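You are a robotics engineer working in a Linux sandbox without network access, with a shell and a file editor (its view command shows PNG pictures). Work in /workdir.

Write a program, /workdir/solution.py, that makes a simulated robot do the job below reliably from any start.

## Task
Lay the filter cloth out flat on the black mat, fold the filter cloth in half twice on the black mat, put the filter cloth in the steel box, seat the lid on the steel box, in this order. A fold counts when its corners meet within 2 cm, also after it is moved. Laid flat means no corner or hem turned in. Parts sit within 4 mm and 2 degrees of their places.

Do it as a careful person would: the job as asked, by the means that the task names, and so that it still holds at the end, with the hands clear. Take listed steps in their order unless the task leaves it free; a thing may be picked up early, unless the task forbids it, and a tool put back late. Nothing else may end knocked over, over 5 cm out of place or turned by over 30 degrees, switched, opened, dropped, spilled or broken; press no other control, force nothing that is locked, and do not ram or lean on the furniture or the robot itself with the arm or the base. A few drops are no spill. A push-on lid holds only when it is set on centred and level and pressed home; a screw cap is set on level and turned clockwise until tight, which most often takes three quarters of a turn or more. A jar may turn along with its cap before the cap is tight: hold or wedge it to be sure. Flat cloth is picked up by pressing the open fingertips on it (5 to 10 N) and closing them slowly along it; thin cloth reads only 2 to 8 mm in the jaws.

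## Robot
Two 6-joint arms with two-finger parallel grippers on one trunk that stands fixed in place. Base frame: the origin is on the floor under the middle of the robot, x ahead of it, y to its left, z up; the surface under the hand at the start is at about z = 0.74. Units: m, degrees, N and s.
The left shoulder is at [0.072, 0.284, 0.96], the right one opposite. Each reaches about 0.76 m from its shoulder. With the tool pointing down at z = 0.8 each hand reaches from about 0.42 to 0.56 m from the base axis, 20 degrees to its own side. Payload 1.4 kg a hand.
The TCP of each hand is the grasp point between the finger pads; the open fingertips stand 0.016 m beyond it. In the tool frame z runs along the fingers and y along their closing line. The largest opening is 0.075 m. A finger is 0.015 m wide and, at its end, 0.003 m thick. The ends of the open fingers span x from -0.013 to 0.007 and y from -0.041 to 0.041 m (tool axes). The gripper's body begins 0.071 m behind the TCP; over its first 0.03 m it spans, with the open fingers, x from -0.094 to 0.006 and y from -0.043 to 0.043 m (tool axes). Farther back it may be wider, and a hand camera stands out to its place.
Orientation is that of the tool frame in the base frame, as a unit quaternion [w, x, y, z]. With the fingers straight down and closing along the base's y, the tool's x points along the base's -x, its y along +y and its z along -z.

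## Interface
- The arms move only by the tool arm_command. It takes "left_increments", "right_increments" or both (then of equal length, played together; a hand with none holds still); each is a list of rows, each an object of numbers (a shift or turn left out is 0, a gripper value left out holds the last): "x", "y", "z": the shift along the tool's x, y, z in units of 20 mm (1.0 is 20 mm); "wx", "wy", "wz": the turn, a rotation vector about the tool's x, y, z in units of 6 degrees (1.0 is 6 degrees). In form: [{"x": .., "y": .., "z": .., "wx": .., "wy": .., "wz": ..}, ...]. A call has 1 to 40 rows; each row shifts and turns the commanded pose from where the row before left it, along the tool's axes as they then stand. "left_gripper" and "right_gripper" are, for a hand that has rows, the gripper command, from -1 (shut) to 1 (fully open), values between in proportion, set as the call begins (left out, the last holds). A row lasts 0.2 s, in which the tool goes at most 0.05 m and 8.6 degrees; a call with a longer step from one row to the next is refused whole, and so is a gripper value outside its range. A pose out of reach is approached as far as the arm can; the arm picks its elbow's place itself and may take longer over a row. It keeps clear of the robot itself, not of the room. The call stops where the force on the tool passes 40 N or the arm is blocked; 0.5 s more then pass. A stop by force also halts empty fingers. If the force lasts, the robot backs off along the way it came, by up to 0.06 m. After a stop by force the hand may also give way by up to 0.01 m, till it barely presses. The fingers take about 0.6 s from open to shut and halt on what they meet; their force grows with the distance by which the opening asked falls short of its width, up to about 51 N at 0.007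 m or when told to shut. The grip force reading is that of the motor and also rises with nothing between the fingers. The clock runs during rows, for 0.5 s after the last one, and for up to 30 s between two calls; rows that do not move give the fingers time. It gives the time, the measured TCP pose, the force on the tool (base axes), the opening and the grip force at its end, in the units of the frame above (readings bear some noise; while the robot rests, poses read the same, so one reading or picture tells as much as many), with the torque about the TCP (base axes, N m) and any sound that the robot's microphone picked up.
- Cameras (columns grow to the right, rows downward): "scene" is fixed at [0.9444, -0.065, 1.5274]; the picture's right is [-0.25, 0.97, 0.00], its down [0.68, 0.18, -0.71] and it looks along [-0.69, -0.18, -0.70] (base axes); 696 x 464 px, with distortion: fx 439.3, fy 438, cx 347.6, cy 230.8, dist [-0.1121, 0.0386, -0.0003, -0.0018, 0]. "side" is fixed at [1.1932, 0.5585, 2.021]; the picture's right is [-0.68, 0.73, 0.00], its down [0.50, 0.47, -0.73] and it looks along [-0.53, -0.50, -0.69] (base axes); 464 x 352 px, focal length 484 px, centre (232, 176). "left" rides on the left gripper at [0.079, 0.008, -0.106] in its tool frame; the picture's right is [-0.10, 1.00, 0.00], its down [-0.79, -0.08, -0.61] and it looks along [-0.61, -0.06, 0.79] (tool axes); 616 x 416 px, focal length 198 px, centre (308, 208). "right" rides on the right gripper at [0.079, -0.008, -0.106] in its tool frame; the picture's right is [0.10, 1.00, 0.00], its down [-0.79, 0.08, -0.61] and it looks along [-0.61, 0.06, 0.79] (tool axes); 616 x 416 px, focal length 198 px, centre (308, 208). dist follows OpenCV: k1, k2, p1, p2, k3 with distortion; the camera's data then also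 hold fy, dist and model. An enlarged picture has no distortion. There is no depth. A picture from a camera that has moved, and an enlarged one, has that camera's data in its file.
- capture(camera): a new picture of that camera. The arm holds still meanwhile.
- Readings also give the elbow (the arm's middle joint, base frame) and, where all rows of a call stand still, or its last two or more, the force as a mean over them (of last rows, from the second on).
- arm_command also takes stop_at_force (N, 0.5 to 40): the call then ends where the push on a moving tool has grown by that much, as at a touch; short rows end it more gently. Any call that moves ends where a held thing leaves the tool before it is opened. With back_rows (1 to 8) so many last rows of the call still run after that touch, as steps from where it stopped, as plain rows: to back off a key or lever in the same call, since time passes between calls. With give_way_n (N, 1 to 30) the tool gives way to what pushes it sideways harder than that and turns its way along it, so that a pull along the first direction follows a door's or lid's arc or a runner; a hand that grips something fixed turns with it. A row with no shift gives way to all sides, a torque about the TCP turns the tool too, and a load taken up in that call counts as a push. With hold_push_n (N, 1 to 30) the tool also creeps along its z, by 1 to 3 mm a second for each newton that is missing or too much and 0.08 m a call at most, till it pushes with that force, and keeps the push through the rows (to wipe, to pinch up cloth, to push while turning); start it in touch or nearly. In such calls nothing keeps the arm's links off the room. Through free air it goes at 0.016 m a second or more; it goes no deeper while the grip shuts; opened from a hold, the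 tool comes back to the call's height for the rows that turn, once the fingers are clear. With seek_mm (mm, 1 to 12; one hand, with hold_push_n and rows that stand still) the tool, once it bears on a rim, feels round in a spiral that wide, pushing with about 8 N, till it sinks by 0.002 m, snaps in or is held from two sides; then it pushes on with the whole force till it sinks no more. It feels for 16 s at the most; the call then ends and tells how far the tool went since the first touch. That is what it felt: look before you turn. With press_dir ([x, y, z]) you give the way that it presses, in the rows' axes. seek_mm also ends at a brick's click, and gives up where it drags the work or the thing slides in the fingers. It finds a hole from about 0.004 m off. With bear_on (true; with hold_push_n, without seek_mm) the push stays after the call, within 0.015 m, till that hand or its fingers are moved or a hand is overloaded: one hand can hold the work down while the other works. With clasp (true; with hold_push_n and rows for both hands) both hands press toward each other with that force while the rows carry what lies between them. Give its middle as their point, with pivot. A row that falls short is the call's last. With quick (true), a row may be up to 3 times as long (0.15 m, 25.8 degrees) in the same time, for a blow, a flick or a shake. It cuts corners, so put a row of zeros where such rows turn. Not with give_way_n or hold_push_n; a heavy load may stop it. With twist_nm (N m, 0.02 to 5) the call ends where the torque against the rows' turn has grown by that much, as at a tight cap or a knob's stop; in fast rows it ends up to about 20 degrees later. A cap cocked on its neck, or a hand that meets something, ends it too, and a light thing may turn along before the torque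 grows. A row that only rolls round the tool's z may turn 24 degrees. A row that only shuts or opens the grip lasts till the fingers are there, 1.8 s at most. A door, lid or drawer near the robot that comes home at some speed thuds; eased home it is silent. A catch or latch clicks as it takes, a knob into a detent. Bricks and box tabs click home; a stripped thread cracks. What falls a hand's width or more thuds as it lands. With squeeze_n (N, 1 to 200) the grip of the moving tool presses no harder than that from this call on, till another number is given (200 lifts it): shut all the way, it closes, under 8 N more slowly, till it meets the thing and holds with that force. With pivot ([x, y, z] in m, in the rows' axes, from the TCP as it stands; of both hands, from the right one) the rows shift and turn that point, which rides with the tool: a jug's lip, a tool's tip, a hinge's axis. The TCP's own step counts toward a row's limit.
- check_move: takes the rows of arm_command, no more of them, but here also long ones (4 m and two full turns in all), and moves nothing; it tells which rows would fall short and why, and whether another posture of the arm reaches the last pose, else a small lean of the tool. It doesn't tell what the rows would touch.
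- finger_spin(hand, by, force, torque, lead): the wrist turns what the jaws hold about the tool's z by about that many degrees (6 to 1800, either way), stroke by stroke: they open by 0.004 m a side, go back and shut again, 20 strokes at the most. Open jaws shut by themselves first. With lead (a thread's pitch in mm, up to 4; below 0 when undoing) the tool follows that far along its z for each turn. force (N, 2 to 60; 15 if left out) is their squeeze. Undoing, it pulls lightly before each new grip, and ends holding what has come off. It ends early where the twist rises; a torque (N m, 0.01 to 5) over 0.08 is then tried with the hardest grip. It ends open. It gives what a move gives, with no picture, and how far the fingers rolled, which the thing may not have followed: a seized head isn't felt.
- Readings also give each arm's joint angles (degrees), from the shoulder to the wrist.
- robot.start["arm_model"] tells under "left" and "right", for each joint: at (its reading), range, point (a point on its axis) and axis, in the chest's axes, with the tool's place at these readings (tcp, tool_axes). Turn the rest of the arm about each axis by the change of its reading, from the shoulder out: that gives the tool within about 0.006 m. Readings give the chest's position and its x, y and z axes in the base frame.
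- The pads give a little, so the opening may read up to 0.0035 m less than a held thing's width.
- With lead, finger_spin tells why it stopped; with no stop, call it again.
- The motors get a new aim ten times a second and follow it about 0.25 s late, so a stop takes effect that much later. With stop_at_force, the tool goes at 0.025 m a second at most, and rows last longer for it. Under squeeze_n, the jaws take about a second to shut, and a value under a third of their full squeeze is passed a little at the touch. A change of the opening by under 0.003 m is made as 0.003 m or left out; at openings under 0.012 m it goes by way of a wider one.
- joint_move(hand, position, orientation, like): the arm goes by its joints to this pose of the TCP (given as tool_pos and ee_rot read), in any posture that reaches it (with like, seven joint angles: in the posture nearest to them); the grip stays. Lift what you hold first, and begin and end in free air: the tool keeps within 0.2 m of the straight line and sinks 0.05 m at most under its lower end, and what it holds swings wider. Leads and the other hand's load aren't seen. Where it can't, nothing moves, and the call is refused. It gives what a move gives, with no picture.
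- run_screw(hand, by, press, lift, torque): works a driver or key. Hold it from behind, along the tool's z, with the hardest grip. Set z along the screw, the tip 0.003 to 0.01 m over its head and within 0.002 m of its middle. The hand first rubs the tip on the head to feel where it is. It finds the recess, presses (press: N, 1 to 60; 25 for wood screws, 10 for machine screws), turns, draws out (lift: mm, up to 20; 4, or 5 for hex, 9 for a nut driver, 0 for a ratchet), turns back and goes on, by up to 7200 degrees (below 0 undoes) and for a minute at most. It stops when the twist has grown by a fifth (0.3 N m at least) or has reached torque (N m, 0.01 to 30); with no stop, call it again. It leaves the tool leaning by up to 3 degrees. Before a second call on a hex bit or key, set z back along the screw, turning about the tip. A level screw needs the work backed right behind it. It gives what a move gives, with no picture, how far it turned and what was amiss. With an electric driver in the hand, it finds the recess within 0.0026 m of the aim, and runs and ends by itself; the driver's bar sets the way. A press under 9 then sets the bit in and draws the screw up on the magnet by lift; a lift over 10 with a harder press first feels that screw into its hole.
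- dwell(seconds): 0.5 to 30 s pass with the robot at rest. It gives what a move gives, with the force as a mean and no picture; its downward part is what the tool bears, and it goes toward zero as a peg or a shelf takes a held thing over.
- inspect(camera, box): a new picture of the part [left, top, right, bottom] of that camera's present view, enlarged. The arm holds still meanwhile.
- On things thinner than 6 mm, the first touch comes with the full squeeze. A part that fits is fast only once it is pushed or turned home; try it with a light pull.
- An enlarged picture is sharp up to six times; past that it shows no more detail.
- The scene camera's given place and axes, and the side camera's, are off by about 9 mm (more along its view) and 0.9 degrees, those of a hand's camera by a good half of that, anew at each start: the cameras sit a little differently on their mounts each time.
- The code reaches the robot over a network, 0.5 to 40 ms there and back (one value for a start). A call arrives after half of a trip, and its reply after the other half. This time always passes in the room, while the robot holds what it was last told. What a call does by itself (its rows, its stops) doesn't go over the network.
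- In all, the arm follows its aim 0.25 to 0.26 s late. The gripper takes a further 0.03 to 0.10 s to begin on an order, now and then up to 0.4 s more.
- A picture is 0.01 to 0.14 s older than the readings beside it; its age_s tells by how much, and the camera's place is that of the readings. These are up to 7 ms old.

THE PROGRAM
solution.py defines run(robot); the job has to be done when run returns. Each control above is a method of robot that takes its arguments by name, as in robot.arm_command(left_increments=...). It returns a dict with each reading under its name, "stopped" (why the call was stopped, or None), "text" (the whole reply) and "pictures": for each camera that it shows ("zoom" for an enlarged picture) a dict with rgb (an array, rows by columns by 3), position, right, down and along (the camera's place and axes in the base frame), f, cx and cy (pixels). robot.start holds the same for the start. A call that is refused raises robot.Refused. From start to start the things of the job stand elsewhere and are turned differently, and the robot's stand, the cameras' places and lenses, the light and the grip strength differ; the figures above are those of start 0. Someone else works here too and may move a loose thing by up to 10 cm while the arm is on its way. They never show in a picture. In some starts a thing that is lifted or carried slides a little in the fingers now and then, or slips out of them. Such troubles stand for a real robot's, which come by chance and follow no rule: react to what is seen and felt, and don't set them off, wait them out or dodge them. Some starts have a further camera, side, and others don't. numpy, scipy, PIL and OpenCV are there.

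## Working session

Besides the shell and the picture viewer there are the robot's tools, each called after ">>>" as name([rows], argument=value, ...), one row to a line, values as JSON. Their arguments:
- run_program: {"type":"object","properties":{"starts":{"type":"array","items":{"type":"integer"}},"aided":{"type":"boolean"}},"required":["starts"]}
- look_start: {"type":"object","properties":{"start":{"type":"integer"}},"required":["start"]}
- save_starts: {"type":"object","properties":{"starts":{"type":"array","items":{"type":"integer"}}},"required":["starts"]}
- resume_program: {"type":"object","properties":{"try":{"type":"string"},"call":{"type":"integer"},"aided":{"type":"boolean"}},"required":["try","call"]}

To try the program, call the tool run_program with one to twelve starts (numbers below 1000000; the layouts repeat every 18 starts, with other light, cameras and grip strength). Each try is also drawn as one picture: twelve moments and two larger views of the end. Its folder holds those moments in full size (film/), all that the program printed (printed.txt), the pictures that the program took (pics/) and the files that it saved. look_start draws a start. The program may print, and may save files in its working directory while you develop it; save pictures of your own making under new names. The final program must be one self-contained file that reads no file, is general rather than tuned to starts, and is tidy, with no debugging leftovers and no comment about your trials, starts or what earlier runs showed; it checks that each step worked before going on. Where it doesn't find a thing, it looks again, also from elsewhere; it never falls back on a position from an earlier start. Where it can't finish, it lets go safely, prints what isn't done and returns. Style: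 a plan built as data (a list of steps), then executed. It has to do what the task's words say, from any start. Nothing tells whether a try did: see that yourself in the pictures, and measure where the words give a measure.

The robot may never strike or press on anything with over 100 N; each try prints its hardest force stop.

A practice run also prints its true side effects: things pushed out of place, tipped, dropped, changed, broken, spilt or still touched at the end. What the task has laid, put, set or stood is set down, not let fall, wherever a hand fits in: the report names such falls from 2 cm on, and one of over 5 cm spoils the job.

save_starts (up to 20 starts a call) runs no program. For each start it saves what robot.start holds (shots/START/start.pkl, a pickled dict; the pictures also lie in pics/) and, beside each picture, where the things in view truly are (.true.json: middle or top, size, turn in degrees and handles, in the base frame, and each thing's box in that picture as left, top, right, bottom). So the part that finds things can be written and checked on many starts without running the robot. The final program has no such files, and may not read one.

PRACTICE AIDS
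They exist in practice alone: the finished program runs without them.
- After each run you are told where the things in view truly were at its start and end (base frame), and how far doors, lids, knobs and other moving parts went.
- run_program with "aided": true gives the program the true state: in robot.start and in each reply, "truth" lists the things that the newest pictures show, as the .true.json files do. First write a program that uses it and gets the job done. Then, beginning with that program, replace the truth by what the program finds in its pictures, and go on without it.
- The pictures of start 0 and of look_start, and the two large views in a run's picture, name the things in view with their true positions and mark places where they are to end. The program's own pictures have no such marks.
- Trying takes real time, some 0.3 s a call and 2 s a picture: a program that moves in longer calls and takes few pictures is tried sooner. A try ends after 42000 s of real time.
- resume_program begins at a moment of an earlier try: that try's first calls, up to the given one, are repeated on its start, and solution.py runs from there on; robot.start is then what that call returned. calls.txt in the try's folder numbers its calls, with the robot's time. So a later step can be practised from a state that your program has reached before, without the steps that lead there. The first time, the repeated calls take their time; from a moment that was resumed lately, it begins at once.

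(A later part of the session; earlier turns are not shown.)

```bash
cd /workdir && cat src/d_motion.py src/e_setup.py
```

```text
# ---------------------------------------------------------------- motion

JOINT_SIGNS = {'left': np.array([-1, 1, 1, 1, 1, 1]), 'right': np.array([1, 1, 1, 1, -1, -1])}
JOINT_STIFFNESS = np.array([80., 80, 80, 10, 10, 10])
JOINT_EASE = np.array([1, 1, 1, 0.5, 0.3, 0.3])
OPEN = 0.075
ROW_TIME = 0.2
GRIPPER_BALLS = np.array([[-0.044, 0, -0.12, 0.04], [-0.066, 0, -0.085, 0.045], [-0.022, 0, -0.085, 0.045],
                          [0.04, 0, -0.105, 0.014], [0.085, 0, -0.112, 0.021], [-0.02, 0, -0.045, 0.032],
                          [-0.008, 0, -0.015, 0.02], [-0.003, 0, 0.005, 0.012]])
PLATE = np.array([[-0.09, -0.432, 0.795], [0.161, 0.432, 0.858]])
PLATE_MARGINS = np.array([0.017, 0.015, 0.017, 0.017, 0.034, 0.035, 0.015, 0.016, 0.038, 0.038, 0.048])
ARM_GAP = 0.02


def grip_axes(facing, tilt=0.0, tilt_heading=None):
    """Tool axes with the camera looking along facing, and the fingers tilted toward tilt_heading."""
    toward = facing if tilt_heading is None else tilt_heading
    return turn(-tilt * np.r_[left_of(direction(toward)), 0]) @ about_z(facing) @ FINGERS_DOWN


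def gap_between(balls, others):
    return (norm(balls[:, None, :3] - others[:, :3], axis=2) - balls[:, 3:] - others[:, 3]).min()


def tip_jacobian(q):
    def tip(angles):
        tcp, axes = chain(angles)[3:]
        return tcp + axes @ TCP_TO_TIP
    return np.array([(tip(q + 1e-4 * e) - tip(q)) / 1e-4 for e in np.eye(6)]).T


class Hand:
    """One arm, addressed by the true pose of the point between its fingertips."""

    def __init__(self, name, survey, start, obstacles):
        self.name, self.survey, self.obstacles = name, survey, obstacles
        self.read(start)
        self.aim = self.q.copy()
        self.goal = self.q.copy()
        self.load = np.zeros(6)
        self.opening, self.astray = OPEN, False

    def read(self, reply):
        angles = np.array(reply[self.name + '_joint angles'])[[0, 1, 3, 4, 5, 6]]
        self.q = rad(angles - [0, 0, 0, 0, 90, 0]) * JOINT_SIGNS[self.name]
        self.width = reply[self.name + '_grip_width']
        self.force = self.survey.stand()[1] @ reply[self.name + '_wrist_force']

    @property
    def foot(self):
        return self.survey.foot_pose(self.name)[0]

    def pose(self, q=None):
        tcp, axes = self.survey.tool_pose(self.name, self.q if q is None else q)
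        return tcp + axes @ TCP_TO_TIP, axes

    @property
    def tip(self):
        return self.pose()[0]

    def joints(self, tip, axes):
        return self.survey.joints_for(self.name, tip - axes @ TCP_TO_TIP, axes)

    def crowding(self, q):
        """How far each part of the hand intrudes on the room kept round the robot, the table and the things on it."""
        balls = self.balls(q)[-11:]
        shift, swing = self.survey.stand()
        centres = (balls[:, :3] - shift) @ swing
        gaps = [norm(centres - np.clip(centres, *PLATE), axis=1) - balls[:, 3] - PLATE_MARGINS,
                norm(balls[3:, :2] - self.foot[:2], axis=1) - balls[3:, 3] - 0.07,
                balls[:-3, 2] - balls[:-3, 3] - MAT_Z - 0.015]
        gaps += [thing.gaps(balls[:-2]) - 0.013 for thing in self.obstacles.values()]
        return np.maximum(-np.concatenate(gaps), 0)

    def can_take(self, q):
        return joint_room(q) > rad(2) and not self.crowding(q).any()

    def reach(self, tip, axes, guess=None, hinge=None):
        """Joint angles that put the fingertips there, the axes turned as little as need be, and that about the hinge."""
        def misfit(q):
            place, actual = self.pose(q)
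            error = turn_vector(actual @ axes.T)
            error = error if hinge is None else error - 0.7 * (error @ hinge) * hinge
            return np.r_[(place - tip) / 0.0005, error / rad(10), self.crowding(q) / 0.001]

        low, high = JOINT_LOW + rad(2), JOINT_HIGH - rad(2)
        q = self.joints(tip, axes)
        guess = q if guess is None else guess
        if self.can_take(q) and abs(q[5] - guess[5]) < np.pi:
            return q
        return least_squares(misfit, np.clip(guess, low + 0.01, high - 0.01), bounds=(low, high), ftol=1e-3,
                             max_nfev=60).x

    def shifted(self, q, tip):
        """Joint angles near these that bring the fingertips to this place nearby."""
        for _ in range(3):
            slopes = self.survey.foot_pose(self.name)[1] @ tip_jacobian(q) * JOINT_EASE
            step = slopes.T @ np.linalg.solve(slopes @ slopes.T + 1e-4 * np.eye(3), tip - self.pose(q)[0])
            q = np.clip(q + JOINT_EASE * step, JOINT_LOW - rad(2), JOINT_HIGH + rad(2))
        return q

    def outward(self, xy):
        return heading(np.asarray(xy)[:2] - self.foot[:2])

    def balls(self, q=None):
        """Balls (x, y, z, radius) that cover the arm; the last eight are the hand."""
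        q = (self.q if q is None else q) + self.survey.x[self.survey.part[self.name]][:6]
        elbow, joint, wrist, tcp, axes = chain(q)
        motor = wrist + 0.055 * np.cross(about_z(q[0])[:, 1], unit(joint - wrist))
        centres = np.vstack([np.linspace(0 * elbow, elbow, 6), np.linspace(elbow, joint, 6), wrist, motor,
                             tcp + GRIPPER_BALLS[:, :3] @ axes.T])
        foot, lean = self.survey.foot_pose(self.name)
        return np.c_[foot + centres @ lean.T, np.r_[np.full(14, 0.042), GRIPPER_BALLS[:, 3]]]

    def fingers(self, q, opening):
        """Balls that cover the fingers at this opening."""
        tip, axes = self.pose(q)
        return np.array([np.r_[tip + axes @ [x, side * (opening / 2 + y), z], radius] for side in (1, -1)
                         for x, y, z, radius in ((0, 0, -0.006, 0.008), (-0.004, 0.002, -0.024, 0.012),
                                                 (-0.01, 0.004, -0.045, 0.018))])

    def bearing(self, force):
        """The joint offsets with which the fingertips exert this force."""
        return tip_jacobian(self.q).T @ (self.survey.stand()[1].T @ force) / JOINT_STIFFNESS

    def aims_along(self, path, load):
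        """Joint aims that make the sticking joints follow the path."""
        usual = stiction(self.q)
        lead = np.clip(self.aim - self.q - self.load, -1.8 * usual, 1.8 * usual)
        ways = first_ways = np.sign(lead)
        surplus = np.maximum(np.abs(lead) - usual, -rad(0.15)) * (np.abs(lead) > 0.6 * usual) * (not self.load.any())
        driven, last, aims = np.zeros(6, bool), self.q, []
        for k, q in enumerate(path):
            moves, presses = np.abs(q - last) > rad(0.1), np.abs(load) > 0.5 * usual
            ways = np.where(presses, np.sign(load), np.where(moves, np.sign(q - last), ways))
            driven, last = driven | moves | presses, np.where(moves, q, last)
            kept = (ways == first_ways) * (np.abs(q - self.q) < rad(15)) * ~presses
            lead = lead + driven * np.clip(ways * (stiction(q) + kept * surplus) - lead, -rad(1.6), rad(1.6))
            share = min((k + 1) / max(len(path) - 1, 1), 1)
            aims.append(q + lead + self.load + share * (load - self.load))
        return aims


def row_between(before, after):
    """The row that leads from one set of joint angles to another."""
    (tcp, axes), (next_tcp, next_axes) = chain(before)[3:], chain(after)[3:]
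    numbers = np.r_[axes.T @ (next_tcp - tcp) / 0.02, turn_vector(axes.T @ next_axes) / rad(6)]
    return dict(zip(('x', 'y', 'z', 'wx', 'wy', 'wz'), numbers.tolist()))


def row_length(before, after):
    """That row's share of the longest step allowed."""
    numbers = list(row_between(before, after).values())
    return max(norm(numbers[:3]) * 0.02 / 0.049, norm(numbers[3:]) * 6 / 8.4)


def short_steps(before, after):
    """The way between two sets of joint angles for each hand, cut into steps that a row can make."""
    parts = int(np.ceil(max(row_length(a, b) for a, b in zip(before, after))))
    if parts <= 1:
        return [after]
    stops = np.linspace(before, after, parts + 1)
    return [step for a, b in zip(stops, stops[1:]) for step in short_steps(a, b)]


def paced(path):
    """The path (steps by hands by joints), slowed where it is fast and eased in and out."""
    lengths = np.array([max(max(row_length(a, b) for a, b in zip(before, after)), np.abs(after - before).max() / rad(13))
                        for before, after in zip(path, path[1:])])
    gone = np.cumsum(lengths) - lengths / 2
    allowed = np.minimum(np.sqrt(0.04 + np.minimum(0.5 * gone, 0.22 * (lengths.sum() - gone))), 0.86)
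    times = np.r_[0, np.cumsum(np.maximum(lengths / allowed, 1))]
    return interp1d(times, path, axis=0)(np.linspace(0, times[-1], int(np.ceil(times[-1] - 0.01)) + 1))


class Rig:
    """Both arms and all cameras."""

    def __init__(self, robot, survey):
        self.robot, self.survey, self.obstacles = robot, survey, {}
        self.left, self.right = self.hands = [Hand(name, survey, robot.start, self.obstacles) for name in HANDS]

    def other(self, hand):
        return self.right if hand is self.left else self.left

    def hidden(self, view):
        """Where the robot may stand between the camera and the table."""
        mask = np.uint8(~view.clear_of_gripper())
        shift, swing = self.survey.stand()
        plate = np.array([[x, y, z] for x in np.linspace(*PLATE[:, 0], 3) for y in np.linspace(*PLATE[:, 1], 9)
                          for z in PLATE[:, 2]]) @ swing.T + shift
        plate = plate[(plate - view.place) @ view.axes[:, 2] > 0.05]
        if len(plate):
            cv2.fillConvexPoly(mask, cv2.convexHull(np.int32(view.project(plate))), 1)
        for hand in self.hands:
            for ball in hand.balls()[:0 if hand.name == view.camera else None]:
                depth = (ball[:3] - view.place) @ view.axes[:, 2]
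                if depth > 0.1:
                    radius = (ball[3] + 0.022) * view.focal[0] * norm(ball[:3] - view.place) / depth ** 2
                    cv2.circle(mask, tuple(int(n) for n in view.project(ball[:3])), int(radius), 1, -1)
        return mask > 0

    def read(self, reply):
        for hand in self.hands:
            hand.read(reply)
        return reply

    def anchor(self, hand):
        """Make the pose where the hand is its commanded pose, which is unknown after a row fell short."""
        q = hand.q.copy()
        tcp, axes = chain(q)[3:]
        angles = np.degrees(q * JOINT_SIGNS[hand.name]) + [0, 0, 0, 0, 90, 0]
        with suppress(self.robot.Refused):
            self.read(self.robot.joint_move(hand=hand.name, position=(self.survey.foot[hand.name] + tcp).tolist(),
                                            orientation=np.roll(Rotation.from_matrix(axes).as_quat(), 1).tolist(),
                                            like=np.insert(angles, 2, 0).tolist()))
            hand.aim, hand.astray = q, False
        note('anchor', hand.name, not hand.astray)

    def command(self, steps, **arguments):
        """One call that leads the hands' aims through these steps; its reply, and the number of rows that ran."""
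        for hand, aims in steps.items():
            arguments[hand.name + '_increments'] = [row_between(a, b) for a, b in zip([hand.aim] + aims, aims)]
        reply = self.read(self.robot.arm_command(**arguments))
        short = dict(re.findall(r'(\w+) hand out of reach.*?row (\d+)', reply['text'])) if len(steps) == 2 else {}
        count = min([len(aims)] + [int(row) for row in short.values()])
        for hand, aims in steps.items():
            hand.aim, hand.astray = aims[count - 1], hand.astray or hand.name in short
            if reply['stopped']:
                hand.aim, hand.goal, hand.load, hand.astray = hand.q.copy(), hand.q.copy(), np.zeros(6), False
            if hand.astray and hand.tip[2] > MAT_Z + 0.025:
                self.anchor(hand)
        return reply, count

    def set_jaws(self, openings):
        for hand, opening in openings.items():
            hand.opening = opening
        return {hand.name + '_gripper': float(2 * opening / OPEN - 1) for hand, opening in openings.items()}

    def play(self, paths, openings=None, loads=None, **options):
        """Run joint paths of equal length; False if the robot stopped short of their end."""
        hands, aims = list(paths), []
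        path = paced(np.stack([[hand.q] + list(paths[hand]) for hand in hands], 1))
        for k, hand in enumerate(hands):
            load = (loads or {}).get(hand, np.zeros(6))
            aims.append(hand.aims_along(list(path[1:, k]) + [path[-1, k]], load))
            hand.goal, hand.load = path[-1, k], load
        steps = [np.array([hand.aim for hand in hands])]
        for step in np.stack(aims, 1):
            steps += short_steps(steps[-1], step)
        steps, jaws, setbacks = steps[1:], self.set_jaws(openings or {}), 0
        while steps:
            chunk = (short_steps(np.array([hand.aim for hand in hands]), steps[0]) + steps[1:])
            reply, count = self.command({hand: [step[k] for step in chunk[:40]] for k, hand in enumerate(hands)},
                                        **jaws, **options)
            setbacks += count < len(chunk[:40])
            if reply['stopped'] or 'meet the other arm' in reply['text'] or setbacks > 3:
                return False
            steps, jaws = chunk[count:], {}
        return True

    def trace(self, routes, speed, rows=1, arcs=False):
        """Joint paths that lead the fingertips in step through lists of joint angles, straight or round the shoulder."""
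        paths = {hand: [] for hand in routes}
        stops = {hand: [(hand.pose(q)[0], q) for q in [hand.q] + route] for hand, route in routes.items()}
        for k in range(len(next(iter(routes.values())))):
            legs = {hand: stop[k] + stop[k + 1] for hand, stop in stops.items()}
            count = max(max(norm(end - tip) / (speed * ROW_TIME), np.abs(end_q - q).max() / rad(12))
                        for tip, q, end, end_q in legs.values())
            for share in np.linspace(0, 1, max(int(np.ceil(count)), rows) + 1)[1:]:
                for hand, (tip, q, end, end_q) in legs.items():
                    place = tip + share * (end - tip)
                    if arcs:
                        radii = norm(np.array([tip, end])[:, :2] - hand.foot[:2], axis=1)
                        place[:2] = hand.foot[:2] + np.interp(share, [0, 1], radii) * direction(hand.outward(place))
                    between = hand.shifted(q + share * (end_q - q), place)
                    if share < 1 and hand.crowding(between).max() > 0.003:
                        between = hand.reach(place, hand.pose(between)[1], between)
                    paths[hand].append(between)
        return paths

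    def line(self, routes, speed=0.2, rows=1, **extras):
        return self.play(self.trace(routes, speed, rows), **extras)

    def swing(self, goals, **extras):
        """Go to these joint angles by the shortest way."""
        count = int(max(np.abs(q - hand.q).max() / rad(12) for hand, q in goals.items())) + 2
        return self.play({hand: np.linspace(hand.q, q, count)[1:] for hand, q in goals.items()}, **extras)

    def travel(self, goals, **extras):
        """Go through free air to these joint angles, one hand waiting for the other where they would meet."""
        paths = self.trace({hand: [q] for hand, q in goals.items()}, 0.25, arcs=True)
        count = len(next(iter(paths.values())))
        balls = [[hand.balls(q) for q in [hand.q] + paths.get(hand, [hand.q] * count)] for hand in self.hands]

        def steps(wait):
            return np.clip(np.arange(count + abs(wait) + 1)[:, None] - np.maximum([wait, -wait], 0), 0, count)

        def gap(wait):
            return min(gap_between(balls[0][i], balls[1][j]) for i, j in steps(wait))

        wait = max((0, -count // 2, count // 2, -count, count), key=lambda wait: min(gap(wait), ARM_GAP))
        return self.play({hand: [([hand.q] + paths[hand])[k] for k in ks[1:]]
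                          for hand, ks in zip(self.hands, steps(wait).T) if hand in goals}, **extras)

    def settle(self, hands, within=0.003, tries=2):
        """Nudge the joints until the fingertips rest where they were last sent."""
        for _ in range(tries):
            astray = [hand for hand in hands if norm(hand.tip - hand.pose(hand.goal)[0]) > within]
            if astray:
                self.play({hand: [hand.goal] for hand in astray})

    def grip(self, openings, rows=2, **options):
        """Set the fingers' openings while the arms keep their aim."""
        self.command({hand: [hand.aim] * rows for hand in openings}, **self.set_jaws(openings), **options)

    def rest(self, seconds):
        self.read(self.robot.dwell(seconds=seconds))

    def look(self, camera):
        """A new picture; that of a hand camera is fitted to the mat."""
        for pause in (0, 1.0):
            if pause:
                self.rest(pause)
            view = self.survey.view(camera, self.robot.capture(camera=camera)['pictures'][camera])
            view.registered = camera not in HANDS or self.survey.register(view)
            if view.registered:
                break
        view.hidden = self.hidden(view)
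        return view

    def glance(self, hand):
        """A new picture of a hand's camera, placed by the arm's readings alone."""
        return self.survey.view(hand.name, self.robot.capture(camera=hand.name)['pictures'][hand.name])

    def zoom(self, view, points, margin=0.0):
        """An enlarged picture, from where the view was taken, of the part round these points."""
        spots = np.array([point + margin * np.array([x, y, 0]) for point in points for x in (-1, 1) for y in (-1, 1)])
        pixels, size = view.project(spots), np.array(view.rgb.shape[1::-1])
        span = size * np.clip((np.ptp(pixels, axis=0) / size).max(), 1 / 6, 1)
        corner = np.clip((pixels.min(0) + pixels.max(0) - span) / 2, 0, size - span)
        box = [int(n) for n in np.r_[corner, corner + span]]
        close = self.survey.view(view.camera, self.robot.inspect(camera=view.camera, box=box)['pictures']['zoom'])
        close.place, close.axes = view.place, view.axes
        close.hidden = self.hidden(close)
        return close

    def fixed_views(self, points, margin=0.0):
        """Enlarged pictures of these points from the cameras that stand in the room."""
        return [self.zoom(self.survey.view(*start), points, margin) for start in self.survey.fixed.items()]


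# ---------------------------------------------------------------- getting ready

def start_survey(robot):
    """Find the mat and fit the fixed cameras to it."""
    pictures = dict(robot.start['pictures'])
    fixed = [name for name in ('scene', 'side') if name in pictures]
    for camera in fixed * 3:
        view = View(camera, pictures[camera])
        mat = find_mat(view)
        if mat is not None:
            break
        pictures[camera] = robot.capture(camera=camera)['pictures'][camera]
    else:
        raise Failed('the mat is not in view')
    survey = Survey(robot.start, *mat)
    survey.white[camera] = view.white
    for camera in fixed:
        view = survey.view(camera, pictures[camera])
        measure_white(view)
        survey.register(view)
        measure_white(view)
        survey.white[camera] = view.white
        survey.fixed[camera] = pictures[camera]
    return survey


def survey_poses(hand):
    """Poses high over the table from which the hand's camera sees the sides of the mat."""
    middle = hand.outward((0, 0))
    inward = -1 if hand.name == 'left' else 1
    poses = []
    for swing, reach, height, tilt, roll in ((-18, 0.33, 0.27, 8, 25), (-12, 0.42, 0.20, 12, -20),
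                                             (-25, 0.47, 0.16, 20, 60), (-22, 0.40, 0.25, 42, 0)):
        way = middle + inward * rad(swing)
        poses.append(hand.reach(at(hand.foot[:2] + reach * direction(way), height),
                                grip_axes(way + inward * rad(roll), rad(tilt), way)))
    return poses


def learn_arms(rig):
    """Show each hand's camera the mat from several poses."""
    views = {hand: [] for hand in rig.hands}
    for poses in zip(*[survey_poses(hand) for hand in rig.hands]):
        rig.swing(dict(zip(rig.hands, poses)))
        for hand in rig.hands:
            view = rig.look(hand.name)
            if view.registered and measure_white(view):
                rig.survey.white[hand.name] = view.white
            views[hand].append(view)
    for hand in rig.hands:
        rig.survey.register_fingers(hand.name, views[hand])
```

```bash
cd /workdir && cat src/f_cloth_vision.py src/f_steel_vision.py src/g_cloth_hands.py
```

```text
# ---------------------------------------------------------------- seeing the cloth

TABLE_GRID = Grid((-0.30, -0.47), (0.37, 0.50), 0.001)


def disc(radius):
    return cv2.getStructuringElement(cv2.MORPH_ELLIPSE, (2 * radius + 1,) * 2)


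def largest_patch(mask):
    """The outline of the mask's largest patch as (row, column) cells, and the patch with its holes filled."""
    outlines = cv2.findContours(np.uint8(mask), cv2.RETR_EXTERNAL, cv2.CHAIN_APPROX_NONE)[0]
    filled = np.zeros(mask.shape, np.uint8)
    if not outlines:
        return np.zeros((0, 2)), filled > 0
    outline = max(outlines, key=cv2.contourArea)
    return outline[:, 0, ::-1], cv2.drawContours(filled, [outline], 0, 1, -1) > 0


def table_pixels(view):
    """Where the view shows the table top or what lies on it."""
    rows, columns = view.rgb.shape[:2]
    pixels = np.stack(np.meshgrid(np.arange(2, columns, 4), np.arange(2, rows, 4)), -1)
    xy = view.on_plane(pixels)[..., :2]
    on_table = (xy @ SIDE_NORMALS[:, :2].T < TABLE_SIDES + [-0.005, 0.03, 0.03, 0]).all(-1)
    return cv2.resize(np.uint8(on_table), (columns, rows), interpolation=cv2.INTER_NEAREST) > 0


def cloth_pixels(view):
    """Where the view shows the cloth: bright, and of a hue that no blend of wood and grey has."""
    logs = np.log(cv2.GaussianBlur(view.rgb.astype(np.float32), (0, 0), 2.0) + 4)
    tint = logs[..., :2] - logs[..., 1:] - view.white
    hue, light = tint[..., 1] - 1.47 * tint[..., 0], view.logs[..., 1]
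    usable = table_pixels(view) & (view.rgb[..., 2] < 246)
    plain = usable & (hue < 0.055)
    if plain.sum() > 2000:
        hue = hue - np.median(hue[plain])
    hued = usable & (hue > 0.045) & (tint[..., 1] > 0.08) & ((view.rgb[..., 0] < 248) | (tint[..., 1] < 0.25))
    sure = cv2.erode(np.uint8(hued), disc(4)) > 0
    if sure.sum() < 30:
        return np.zeros(light.shape, bool)
    level = np.percentile(light[sure], 60)
    dark = plain & (light < level - 0.5) & view.grey() & ~view.hidden
    floor = np.median(light[dark]) + 0.2 if dark.sum() > 2000 else level - 0.7
    core = cv2.morphologyEx(np.uint8(hued & (light > floor)), cv2.MORPH_OPEN, disc(2))
    rim = ((cv2.dilate(core, disc(3)) > 0) & (light > np.maximum(cv2.dilate(light, disc(3)) - 0.42, floor))
           & (view.tint()[..., 0] < 0.14) & (tint[..., 1] > 0.09))
    mask = np.uint8(rim | (cv2.erode(core, disc(3)) > 0))
    return cv2.medianBlur(cv2.morphologyEx(mask, cv2.MORPH_CLOSE, disc(2)), 3) > 0


class Outline:
    """The cloth's outline on the mat's plane, as points a millimetre apart, counter-clockwise."""

    def __init__(self, mask):
        cells, self.mask = largest_patch(mask)
        self.area = self.mask.sum() * TABLE_GRID.step ** 2
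        self.points = np.zeros((0, 2))
        if self.area > 5e-4:
            xy = gaussian_filter1d(TABLE_GRID.place(cells), 1.0, axis=0, mode='wrap')
            xy = xy if cv2.contourArea(np.float32(xy), True) > 0 else xy[::-1]
            along = np.r_[0, np.cumsum(norm(np.diff(xy, axis=0), axis=1))]
            self.points = np.stack([np.interp(np.arange(0, along[-1], 0.001), along, c) for c in xy.T], 1)
            self.middle = TABLE_GRID.place(np.argwhere(self.mask).mean(0))

    def peaks(self, arm, widest):
        """Where the outline, taken at this scale, turns left most sharply."""
        if len(self.points) < 4 * arm:
            return []
        ahead, behind = (unit(np.roll(self.points, -k, 0) - self.points) for k in (arm, -arm))
        angles = np.arctan2((left_of(ahead) * behind).sum(1), (ahead * behind).sum(1)) % (2 * np.pi)
        return np.flatnonzero((angles == minimum_filter1d(angles, arm, mode='wrap')) & (angles < widest))

    @cached_property
    def corners(self):
        """The pointed places of the outline, and the square corners whose tips stand up or are turned in."""
        pointed = [Corner(np.roll(self.points, -k, 0), 4, 32, 0.001) for k in self.peaks(22, rad(135))]
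        cropped = [Corner(np.roll(self.points, -k, 0), 26, 70, 0.016) for k in self.peaks(55, rad(120))]
        corners = []
        for corner in sorted(pointed + [c for c in cropped if c.doubt < 6 and c.blunt > 0.003], key=lambda c: c.doubt):
            if all(norm(corner.xy - other.xy) > 0.028 for other in corners):
                corners.append(corner)
        return corners

    def nearest(self, xy):
        return int(norm(self.points - xy, axis=1).argmin())

    def bulge(self, start, end, skip=0.0):
        """How far the outline strays from the straight line between two of its places, the shorter way round."""
        first, last = sorted((self.nearest(start), self.nearest(end)))
        arc = min(self.points[first:last + 1], np.vstack([self.points[last:], self.points[:first + 1]]), key=len)
        middle = np.minimum(norm(arc - start, axis=1), norm(arc - end, axis=1)) >= skip
        return np.abs((arc[middle] - start) @ left_of(unit(end - start))).max(initial=0)

    def quad(self, ahead):
        """The corners near-left, far-left, far-right and near-right of a four-cornered outline, else None."""
        if len(self.corners) < 4:
            return None
        ways = [a * ahead + b * left_of(ahead) for a, b in ((-1, 1), (1, 1), (1, -1), (-1, -1))]
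        quad = [max(self.corners, key=lambda corner: corner.xy @ way) for way in ways]
        return quad if len(set(quad)) == 4 else None


class Corner:
    """A corner of an outline that starts there: where its sides meet, how much of its tip is missing, how sure it is."""

    def __init__(self, points, first, last, missing):
        sides, anchors, wobble = [], [], 0
        for stretch in (points[first:last], points[-first:-last:-1]):
            anchor, way = stretch.mean(0), np.linalg.svd(stretch - stretch.mean(0))[2][0]
            wobble = max(wobble, np.abs((stretch - anchor) @ left_of(way)).max())
            sides.append(way * np.sign(way @ (stretch[-1] - stretch[0])))
            anchors.append(anchor)
        steps = np.linalg.lstsq(np.transpose([sides[0], -sides[1]]), anchors[1] - anchors[0], rcond=None)[0]
        crossing = anchors[0] + steps[0] * sides[0]
        self.inward = unit(sides[0] + sides[1])
        self.blunt = max(((np.vstack([points[:last], points[-last:]]) - crossing) @ self.inward).min(), 0)
        self.xy = crossing if self.blunt < missing + 0.003 else points[0]
        self.angle = np.arccos(np.clip(sides[0] @ sides[1], -1, 1))
        self.doubt = (((self.angle - np.pi / 2) / rad(12)) ** 2 + (max(self.blunt - missing, 0) / 0.0015) ** 2
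                      + (wobble / 0.0015) ** 2 + missing / 0.008)


def cloth_outline(views):
    """The outline of what some view shows as cloth and no view shows as bare."""
    cloth, bare = False, False
    for view in views:
        pixels, light = cloth_pixels(view), view.logs[..., 1]
        pale = ~pixels & ~view.wood() & (light > (np.median(light[pixels]) - 0.3 if pixels.any() else np.inf))
        unknown = view.hidden | (cv2.dilate(cv2.erode(np.uint8(pale), disc(2)), disc(4)) > 0)
        shown = np.uint8(TABLE_GRID.draw(view, pixels, MAT_Z + 0.001) > 0.5)
        filled = largest_patch(cv2.morphologyEx(shown, cv2.MORPH_CLOSE, disc(9)))[1]
        cloth, bare = cloth | filled, bare | (TABLE_GRID.draw(view, ~unknown, MAT_Z + 0.001) > 0.9) & ~filled
    return Outline(cv2.morphologyEx(np.uint8(cloth & ~bare), cv2.MORPH_OPEN, disc(1)))


# ---------------------------------------------------------------- seeing the box and the lid

BOX_HALF, BOX_RIM = 0.1015, 0.048
LID_HALF, LID_ON_TABLE, LID_ON_BOX = 0.105, 0.007, 0.05
KNOB_RADIUS, KNOB_MIDDLE, KNOB_TOP = 0.016, 0.019, 0.027
SEARCH_GRID = Grid((-0.38, -0.56), (0.40, 0.34), 0.003)
ACROSS_EDGE = np.arange(-0.02, 0.02001, 0.00025)


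def mean_over(image, offsets):
    """For each cell of the search grid, the image's mean over these offsets from it."""
    cells = np.int32(np.round(offsets / SEARCH_GRID.step))
    reach = np.abs(cells).max()
    kernel = np.zeros((2 * reach + 1,) * 2, np.float32)
    np.add.at(kernel, tuple((cells + reach).T), 1 / len(cells))
    return cv2.filter2D(image, -1, kernel, borderType=cv2.BORDER_CONSTANT)


def edge_field(views, height):
    """The edges that the views show at this height, as strength times the phase of twice their normal's heading."""
    total, weight = 0, 0.2
    for view in views:
        image = SEARCH_GRID.draw(view, view.logs, MAT_Z + height)
        usable = cv2.erode(np.float32(SEARCH_GRID.draw(view, ~view.hidden, MAT_Z + height) > 0.99), disc(1))
        slope = (cv2.Sobel(image, -1, 0, 1) + 1j * cv2.Sobel(image, -1, 1, 0)) / 4
        field = (slope ** 2).mean(-1)
        total = total + usable * np.clip((np.sqrt(np.abs(field)) - 0.1) / 0.15, 0, 1) * np.exp(1j * np.angle(field))
        weight = weight + usable
    return np.complex64(total / weight)


def search_square(views, half, height, yaws, bonus):
    """The square whose four sides best fit the edges in the views, with a bonus by place; and its score."""
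    field, best = edge_field(views, height), (-np.inf,)
    along = np.linspace(-0.85, 0.85, 60)[:, None] * half
    for yaw in yaws:
        score = bonus
        for normal in (direction(yaw), direction(yaw + np.pi / 2)):
            edges = np.maximum((field * np.exp(-2j * heading(normal))).real, 0).astype(np.float32)
            lines = np.sqrt(np.maximum(mean_over(edges, along * left_of(normal)), 0))
            shift = np.int32(np.round(half * normal / SEARCH_GRID.step))
            score = score + np.roll(lines, shift, (0, 1)) + np.roll(lines, -shift, (0, 1))
        cell = np.unravel_index(score.argmax(), score.shape)
        best = max(best, (score[cell], yaw, *SEARCH_GRID.place(cell)))
    return Square(best[2:], best[1], half, height), best[0]


def knob_likeness(views, height):
    """For each place, how much it looks like a black knob on a grey plate at this height."""
    ring = np.array([radius * direction(angle) for radius in (0.06, 0.085) for angle in np.arange(0, 6.2, 0.2)])
    total, weight = 0, 0.2
    for view in views:
        plate = mean_over(SEARCH_GRID.draw(view, view.logs[..., 1], MAT_Z + height), ring)
        grey = mean_over(SEARCH_GRID.draw(view, view.grey(), MAT_Z + height), ring)
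        z = MAT_Z + height + KNOB_MIDDLE
        knob = cv2.blur(SEARCH_GRID.draw(view, view.logs[..., 1], z), (5, 5))
        usable = SEARCH_GRID.draw(view, ~view.hidden, z) > 0.99
        total, weight = total + usable * grey * np.clip((plate - knob) / 0.7, 0, 1), weight + usable
    return total / weight


def side_profiles(view, square, cover=None):
    """For each stretch of the square's sides that the view shows: its side, its place along it, the colours across it."""
    for side in range(4):
        normal = direction(square.yaw + side * np.pi / 2)
        for place in np.linspace(-0.68, 0.68, 5) * square.half:
            along = place + np.linspace(-0.014, 0.014, 9)[:, None, None]
            xy = square.middle + along * left_of(normal) + (square.half + ACROSS_EDGE)[:, None] * normal
            points = np.concatenate([xy, np.full_like(xy[..., :1], MAT_Z + square.height)], -1)
            pixels = view.project(points)
            middle = pixels[:, len(ACROSS_EDGE) // 2]
            if view.inside(middle, 4).all() and not view.hidden[tuple(np.int32(middle).T[::-1])].any():
                colours = np.stack([view.sample(view.logs[..., c], pixels).mean(0) for c in range(3)], -1)
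                span = abs(left_of(unit(middle[-1] - middle[0])) @ (pixels[4, -1] - pixels[4, 0]))
                yield side, place, colours, np.ptp(ACROSS_EDGE) / span


def rim_brightness(colours, pixel):
    """How much brighter each offset is than both its neighbourhoods."""
    light, gap = colours[:, 2], int(max(0.0025, 2.2 * pixel) / 0.00025)
    light = gaussian_filter1d(light, 2)
    return light - np.maximum(np.roll(light, gap), np.roll(light, -gap))


def rim_offset(colours, pixel, reach):
    brightness = rim_brightness(colours, pixel) * (np.abs(ACROSS_EDGE) < reach)
    return ACROSS_EDGE[brightness.argmax()] if brightness.max() > 0.06 else None


def plate_offset(colours, pixel, reach):
    """The first sharp change of colour on the way out from a plain plate."""
    gap = int(max(0.0005, pixel) / 0.00025)
    change = norm(np.roll(colours, -gap, 0) - np.roll(colours, gap, 0), axis=1) * (np.abs(ACROSS_EDGE) < reach)
    peaks = (change > max(0.4 * change.max(), 0.12)) & (change >= np.roll(change, -1))
    return ACROSS_EDGE[peaks.argmax()] if peaks.any() else None


def fit_square(views, square, offset_in):
    """The square moved onto the edges that the views show near its sides; None if they show too few."""
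    for reach in (0.011, 0.005):
        found = [(side, place, offset_in(colours, pixel, reach), pixel)
                 for view in views for side, place, colours, pixel in side_profiles(view, square)]
        count, found = len(found), np.array([row for row in found if row[2] is not None]).reshape(-1, 4)
        side, place, offset, pixel = found.T
        if len(set(side)) < 3:
            return None
        slopes = np.c_[direction(square.yaw + side * np.pi / 2).T, -place, np.ones(len(side))]
        noise = 0.0005 + pixel / 2
        change = robust_fit(lambda x: (slopes @ x - offset) / noise, np.diag([0.02, 0.02, 0.2, 0.0007]) ** 2,
                            np.zeros(4), 1.0)[0]
        square = Square(square.middle + change[:2], square.yaw + change[2], square.half, square.height)
    square.support = (np.abs(slopes @ change - offset) < 2 * noise).sum() / count
    square.size = change[3]
    return square if square.support > 0.5 else None


def find_lid(views, height):
    """The lid, if it lies level at this height."""
    likeness = knob_likeness(views, height)
    square, score = search_square(views, LID_HALF, height, rad(np.arange(0, 90, 3)), 2 * likeness)
    square = fit_square(views, square, plate_offset) if SEARCH_GRID.read(likeness, square.middle[None]) > 0.3 else None
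    if square: square.score = score
    return square


def find_box(views):
    """The open box."""
    taken = cv2.dilate(np.float32(knob_likeness(views, LID_ON_TABLE) > 0.5), disc(25))
    square, score = search_square(views, BOX_HALF, BOX_RIM, rad(np.arange(-45, 45, 3)), -2 * taken)
    square = fit_square(views, square, rim_offset)
    if square: square.score = score
    return square


# ---------------------------------------------------------------- handling the cloth

CLOTH_SIDE = 0.318
LAYER = 0.002
SCOOP_OPENINGS = {1: 0.038, 2: 0.042, 4: 0.05}
SCOOP_MARGIN = 0.006
SCOOP_DEPTH = {1: 0.026, 2: 0.026, 4: 0.03}
SWEEP_LEAN = rad(7)
JAW_SPEED = 0.026
PRESS_FORCE = 2.0
HOVER = 0.09
HOLDING = 0.0011


def side_of(hand):
    return 1 if hand.name == 'left' else -1


def upright(hand, tip, facing=None, tilt=0.0):
    """Joint angles for this place with the fingers pointing down as nearly as they can, facing so or as now."""
    way = hand.outward(tip)
    roll = np.clip(hand.q[5] if facing is None else facing - way, JOINT_LOW[5], JOINT_HIGH[5])
    guess = np.r_[hand.joints(tip, grip_axes(way, tilt))[:5], roll]
    return hand.reach(tip, grip_axes(way + roll, tilt, way), guess, np.r_[left_of(direction(way)), 0])


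def watch_pose(hand, xy):
    """A pose high by the shoulder from which the hand's camera sees this place clear of the fingers."""
    way, far = hand.outward(xy), norm(xy - hand.foot[:2])
    tilt = np.clip(np.arctan2(far - 0.13, 0.45) - rad(8), rad(12), rad(45))
    return upright(hand, at(hand.foot[:2] + 0.24 * direction(way), 0.33), way, tilt)


def park_pose(hand):
    """A pose off to the arm's own side, out of the other's way and of the cameras' view."""
    way = hand.outward((0, 0)) / 4 + side_of(hand) * rad(55)
    return upright(hand, at(hand.foot[:2] + 0.27 * direction(way), 0.3), way, rad(20))


def look_round(rig, xy, margin):
    """Pictures of this place from all cameras, with both hands out of the way."""
    rig.travel({hand: watch_pose(hand, xy) for hand in rig.hands})
    return rig.fixed_views([at(xy)], margin) + [rig.look(hand.name) for hand in rig.hands]


def tipped(toward, angle):
    """The turn that tips this level direction downward."""
    return turn(np.r_[left_of(toward), 0] * angle)


class Scoop:
    """A grasp in which one finger holds the cloth down and the other sweeps a corner over the mat up against it."""

    def __init__(self, hand, xy, bisector, layers, swing, side, least_tilt):
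        self.hand, self.xy, self.bisector, self.layers = hand, xy, bisector, layers
        self.style, self.opening = (swing, side, least_tilt), SCOOP_OPENINGS[layers]
        self.inward = direction(heading(bisector) + swing)
        self.facing = hand.outward(xy) + wrap(heading(self.inward) + side * np.pi / 2 - hand.outward(xy))
        self.middle = xy + self.inward * (self.opening / 2 - SCOOP_MARGIN) + self.opening / 2 * (
            bisector - self.inward * np.cos(swing))
        self.pinch = self.middle + self.opening / 2 * self.inward
        self.lean = (0.8 * layers + 0.25) * LAYER / self.opening
        for self.tilt in np.arange(least_tilt, rad(43), rad(2)):
            self.axes = grip_axes(self.facing, self.tilt)
            self.q = hand.joints(at(self.middle), self.leaning(0))
            self.possible = hand.can_take(self.q)
            if self.possible:
                break
        fingers = hand.fingers(self.q, self.opening)
        self.possible = self.possible and all(thing.gaps(fingers).min() > 0.004 for thing in hand.obstacles.values())
        self.balls = hand.balls(self.q)
        self.cost = (self.tilt / rad(30)) ** 2 + (swing / rad(25)) ** 2

    def leaning(self, shut):
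        """Axes that keep the outer finger on the mat when the jaws are so far shut."""
        return tipped(self.inward, -self.lean - SWEEP_LEAN * shut ** 2) @ self.axes

    def pose(self, height, xy=None, shut=0.0):
        tip = at(self.middle if xy is None else xy, height + 0.005 * np.sin(self.tilt) + self.layers * LAYER / 4)
        return self.hand.reach(tip, self.leaning(shut), self.q, self.axes[:, 1])

    def aimed(self, outline, within):
        """This scoop, put right by an outline seen from close by; None if its place is not in that."""
        if not len(outline.points):
            return None
        corners = [corner.xy for corner in outline.corners if corner.inward @ self.bisector > 0.3]
        places = sorted(corners, key=lambda xy: norm(xy - self.xy)) + [outline.points[outline.nearest(self.xy)]]
        xy = next((xy for xy in places if norm(xy - self.xy) < within), None)
        return None if xy is None else Scoop(self.hand, xy, self.bisector, self.layers, *self.style)

    def miss(self):
        return self.hand.tip[:2] - self.middle

    def leaves_layer(self, view):
        """Whether the hand's camera shows cloth still lying outside the outer finger."""
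        spots = [at(self.pinch - back * self.inward + aside * unit(self.axes[:2, 0]), LAYER)
                 for back in np.linspace(0.012, 0.02, 5) for aside in np.linspace(0, 0.006, 4)]
        share = view.sample(np.float32(cloth_pixels(view)), view.project(spots)).mean()
        note('  left behind', float(share))
        return share > 0.5

    def hem(self, toward):
        """The heading of the corner's hem that runs more nearly that way."""
        angle = wrap(heading(toward) - heading(self.bisector))
        return heading(toward) - angle + np.copysign(np.pi / 4, angle)

    def carrying(self, hem, yaw, over, bend):
        """Axes that keep a line of this heading level, the cloth yawed, turned over about it and bent at the tips."""
        body = left_of(direction(hem)) * np.sign(left_of(direction(hem)) @ self.bisector)
        return about_z(yaw) @ tipped(body, over) @ tipped(self.inward, bend - np.pi / 2) @ self.axes


def scoop_options(hand, corner, layers=1, tilts=(0,), swings=(0, 15, -15, 30, -30)):
    """The scoops of this corner that the hand can make, the easiest first."""
    options = [Scoop(hand, corner.xy, corner.inward, layers, rad(swing), side, rad(tilt))
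               for swing in swings for side in (1, -1) for tilt in tilts]
    return sorted((scoop for scoop in options if scoop.possible), key=lambda scoop: scoop.cost)


def touch_down(rig, scoops):
    """Set the open fingertips on their places, once more if they miss."""
    rig.line({s.hand: [s.pose(0.024)] for s in scoops}, rows=3)
    astray, leads = scoops, dict.fromkeys(scoops, 0.0)
    for again in (False, True):
        rig.line({s.hand: [s.pose(0.009, s.middle + leads[s])] for s in astray}, rows=2)
        rig.line({s.hand: [s.pose(-0.003, s.middle + leads[s])] for s in astray}, speed=0.03,
                 loads={s.hand: s.hand.bearing(-PRESS_FORCE * UP) for s in astray})
        note(' miss', *[np.array([s.miss() @ s.inward, s.miss() @ left_of(s.inward)]) for s in astray])
        astray = [s for s in astray if not -0.007 < s.miss() @ s.inward < 0.004 or norm(s.miss()) > 0.008]
        if again or not astray:
            break
        leads = {s: -0.7 * s.miss() for s in astray}
        rig.line({s.hand: [s.pose(0.02, s.middle + leads[s])] for s in astray}, rows=2)


def sweep(rig, scoops):
    """Shut the jaws slowly while each hand follows its inner finger's place."""
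    closed = JAW_SPEED * ROW_TIME * np.arange(1, max(s.opening for s in scoops) / JAW_SPEED / ROW_TIME + 1)
    paths = {s.hand: [s.pose(-0.003, s.hand.tip[:2] + shut * (s.pinch - s.hand.tip[:2]), shut)
                      for shut in np.minimum(closed / s.opening, 1)] for s in scoops}
    rig.play(paths, openings=dict.fromkeys(paths, 0.0), loads={hand: hand.load for hand in paths}, squeeze_n=30)
    if max(hand.width for hand in paths) > 0.006:
        rig.rest(0.5)
    note('  swept', *[f'w{s.hand.width * 1e4:.0f} lag {(s.pinch - s.hand.tip[:2]) @ s.inward * 1e3:.0f} z{(s.hand.tip[2] - MAT_Z) * 1e3:.1f}' for s in scoops])
    for scoop in scoops:
        scoop.pinch = scoop.hand.tip[:2]
    rig.line({s.hand: [s.pose(0.012, s.pinch, 1)] for s in scoops}, speed=0.1)


def take(rig, scoops, within=0.025):
    """Look closely, set the open fingers down and sweep the corners up; the scoops as made, or None."""
    made = {scoop.hand: scoop for scoop in scoops}
    idle = {hand: park_pose(hand) for hand in rig.hands if hand not in made}
    for _ in range(3):
        if not rig.travel({s.hand: s.pose(HOVER) for s in scoops} | idle, openings={s.hand: s.opening for s in scoops}):
            return None
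        idle = {}
        scoops = [s.aimed(cloth_outline([rig.look(s.hand.name)]), within) for s in scoops]
        if None in scoops:
            note('aim failed')
            return None
        made.update({s.hand: s for s in scoops})
        touch_down(rig, scoops)
        note(*[f'press {s.hand.name[0]} {(s.xy * 1e3).round()} in {np.degrees(heading(s.inward)):.0f} face {np.degrees(s.facing):.0f} tilt {np.degrees(s.tilt):.0f} z{(s.hand.tip[2] - MAT_Z) * 1e3:.0f} off {s.miss() @ s.inward * 1e3:.0f},{s.miss() @ left_of(s.inward) * 1e3:.0f} F{s.hand.force[2]:.0f} |' for s in scoops])
        sweep(rig, scoops)
        stage('held', scoops)
        scoops = [s for s in scoops if s.hand.width < HOLDING or s.layers > 1 and s.leaves_layer(rig.glance(s.hand))]
        if not scoops:
            return list(made.values())
        rig.line({s.hand: [s.pose(0.008, s.xy + SCOOP_DEPTH[s.layers] * s.bisector, 1)] for s in scoops}, speed=0.05)
        let_go(rig, [scoop.hand for scoop in scoops])
    return None


def let_go(rig, hands, opening=0.018):
    """Open the fingers a little and draw them back off the cloth."""
    rig.grip(dict.fromkeys(hands, opening), rows=2)
    routes = {}
    for hand in hands:
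        tip, axes = hand.pose()
        routes[hand] = [hand.reach(tip - back * axes[:, 2] + up * UP, axes, hand.q)
                        for back, up in ((0.024, 0.006), (0.04, 0.03))]
    rig.line(routes, speed=0.12)


def put_down(rig):
    """Lower whatever the hands still hold to just over the mat, and let it go."""
    for hand in rig.hands:
        if hand.opening == 0 and hand.width > HOLDING and hand.tip[2] > MAT_Z + 0.04:
            side = side_of(hand)
            place = np.clip(hand.tip[:2] * [1, side], [-0.12, 0.08], [0.05, 0.14]) * [1, side]
            rig.line({hand: [upright(hand, at(place, 0.015))]}, speed=0.15)
        if hand.opening == 0:
            let_go(rig, [hand], 0.03)
```

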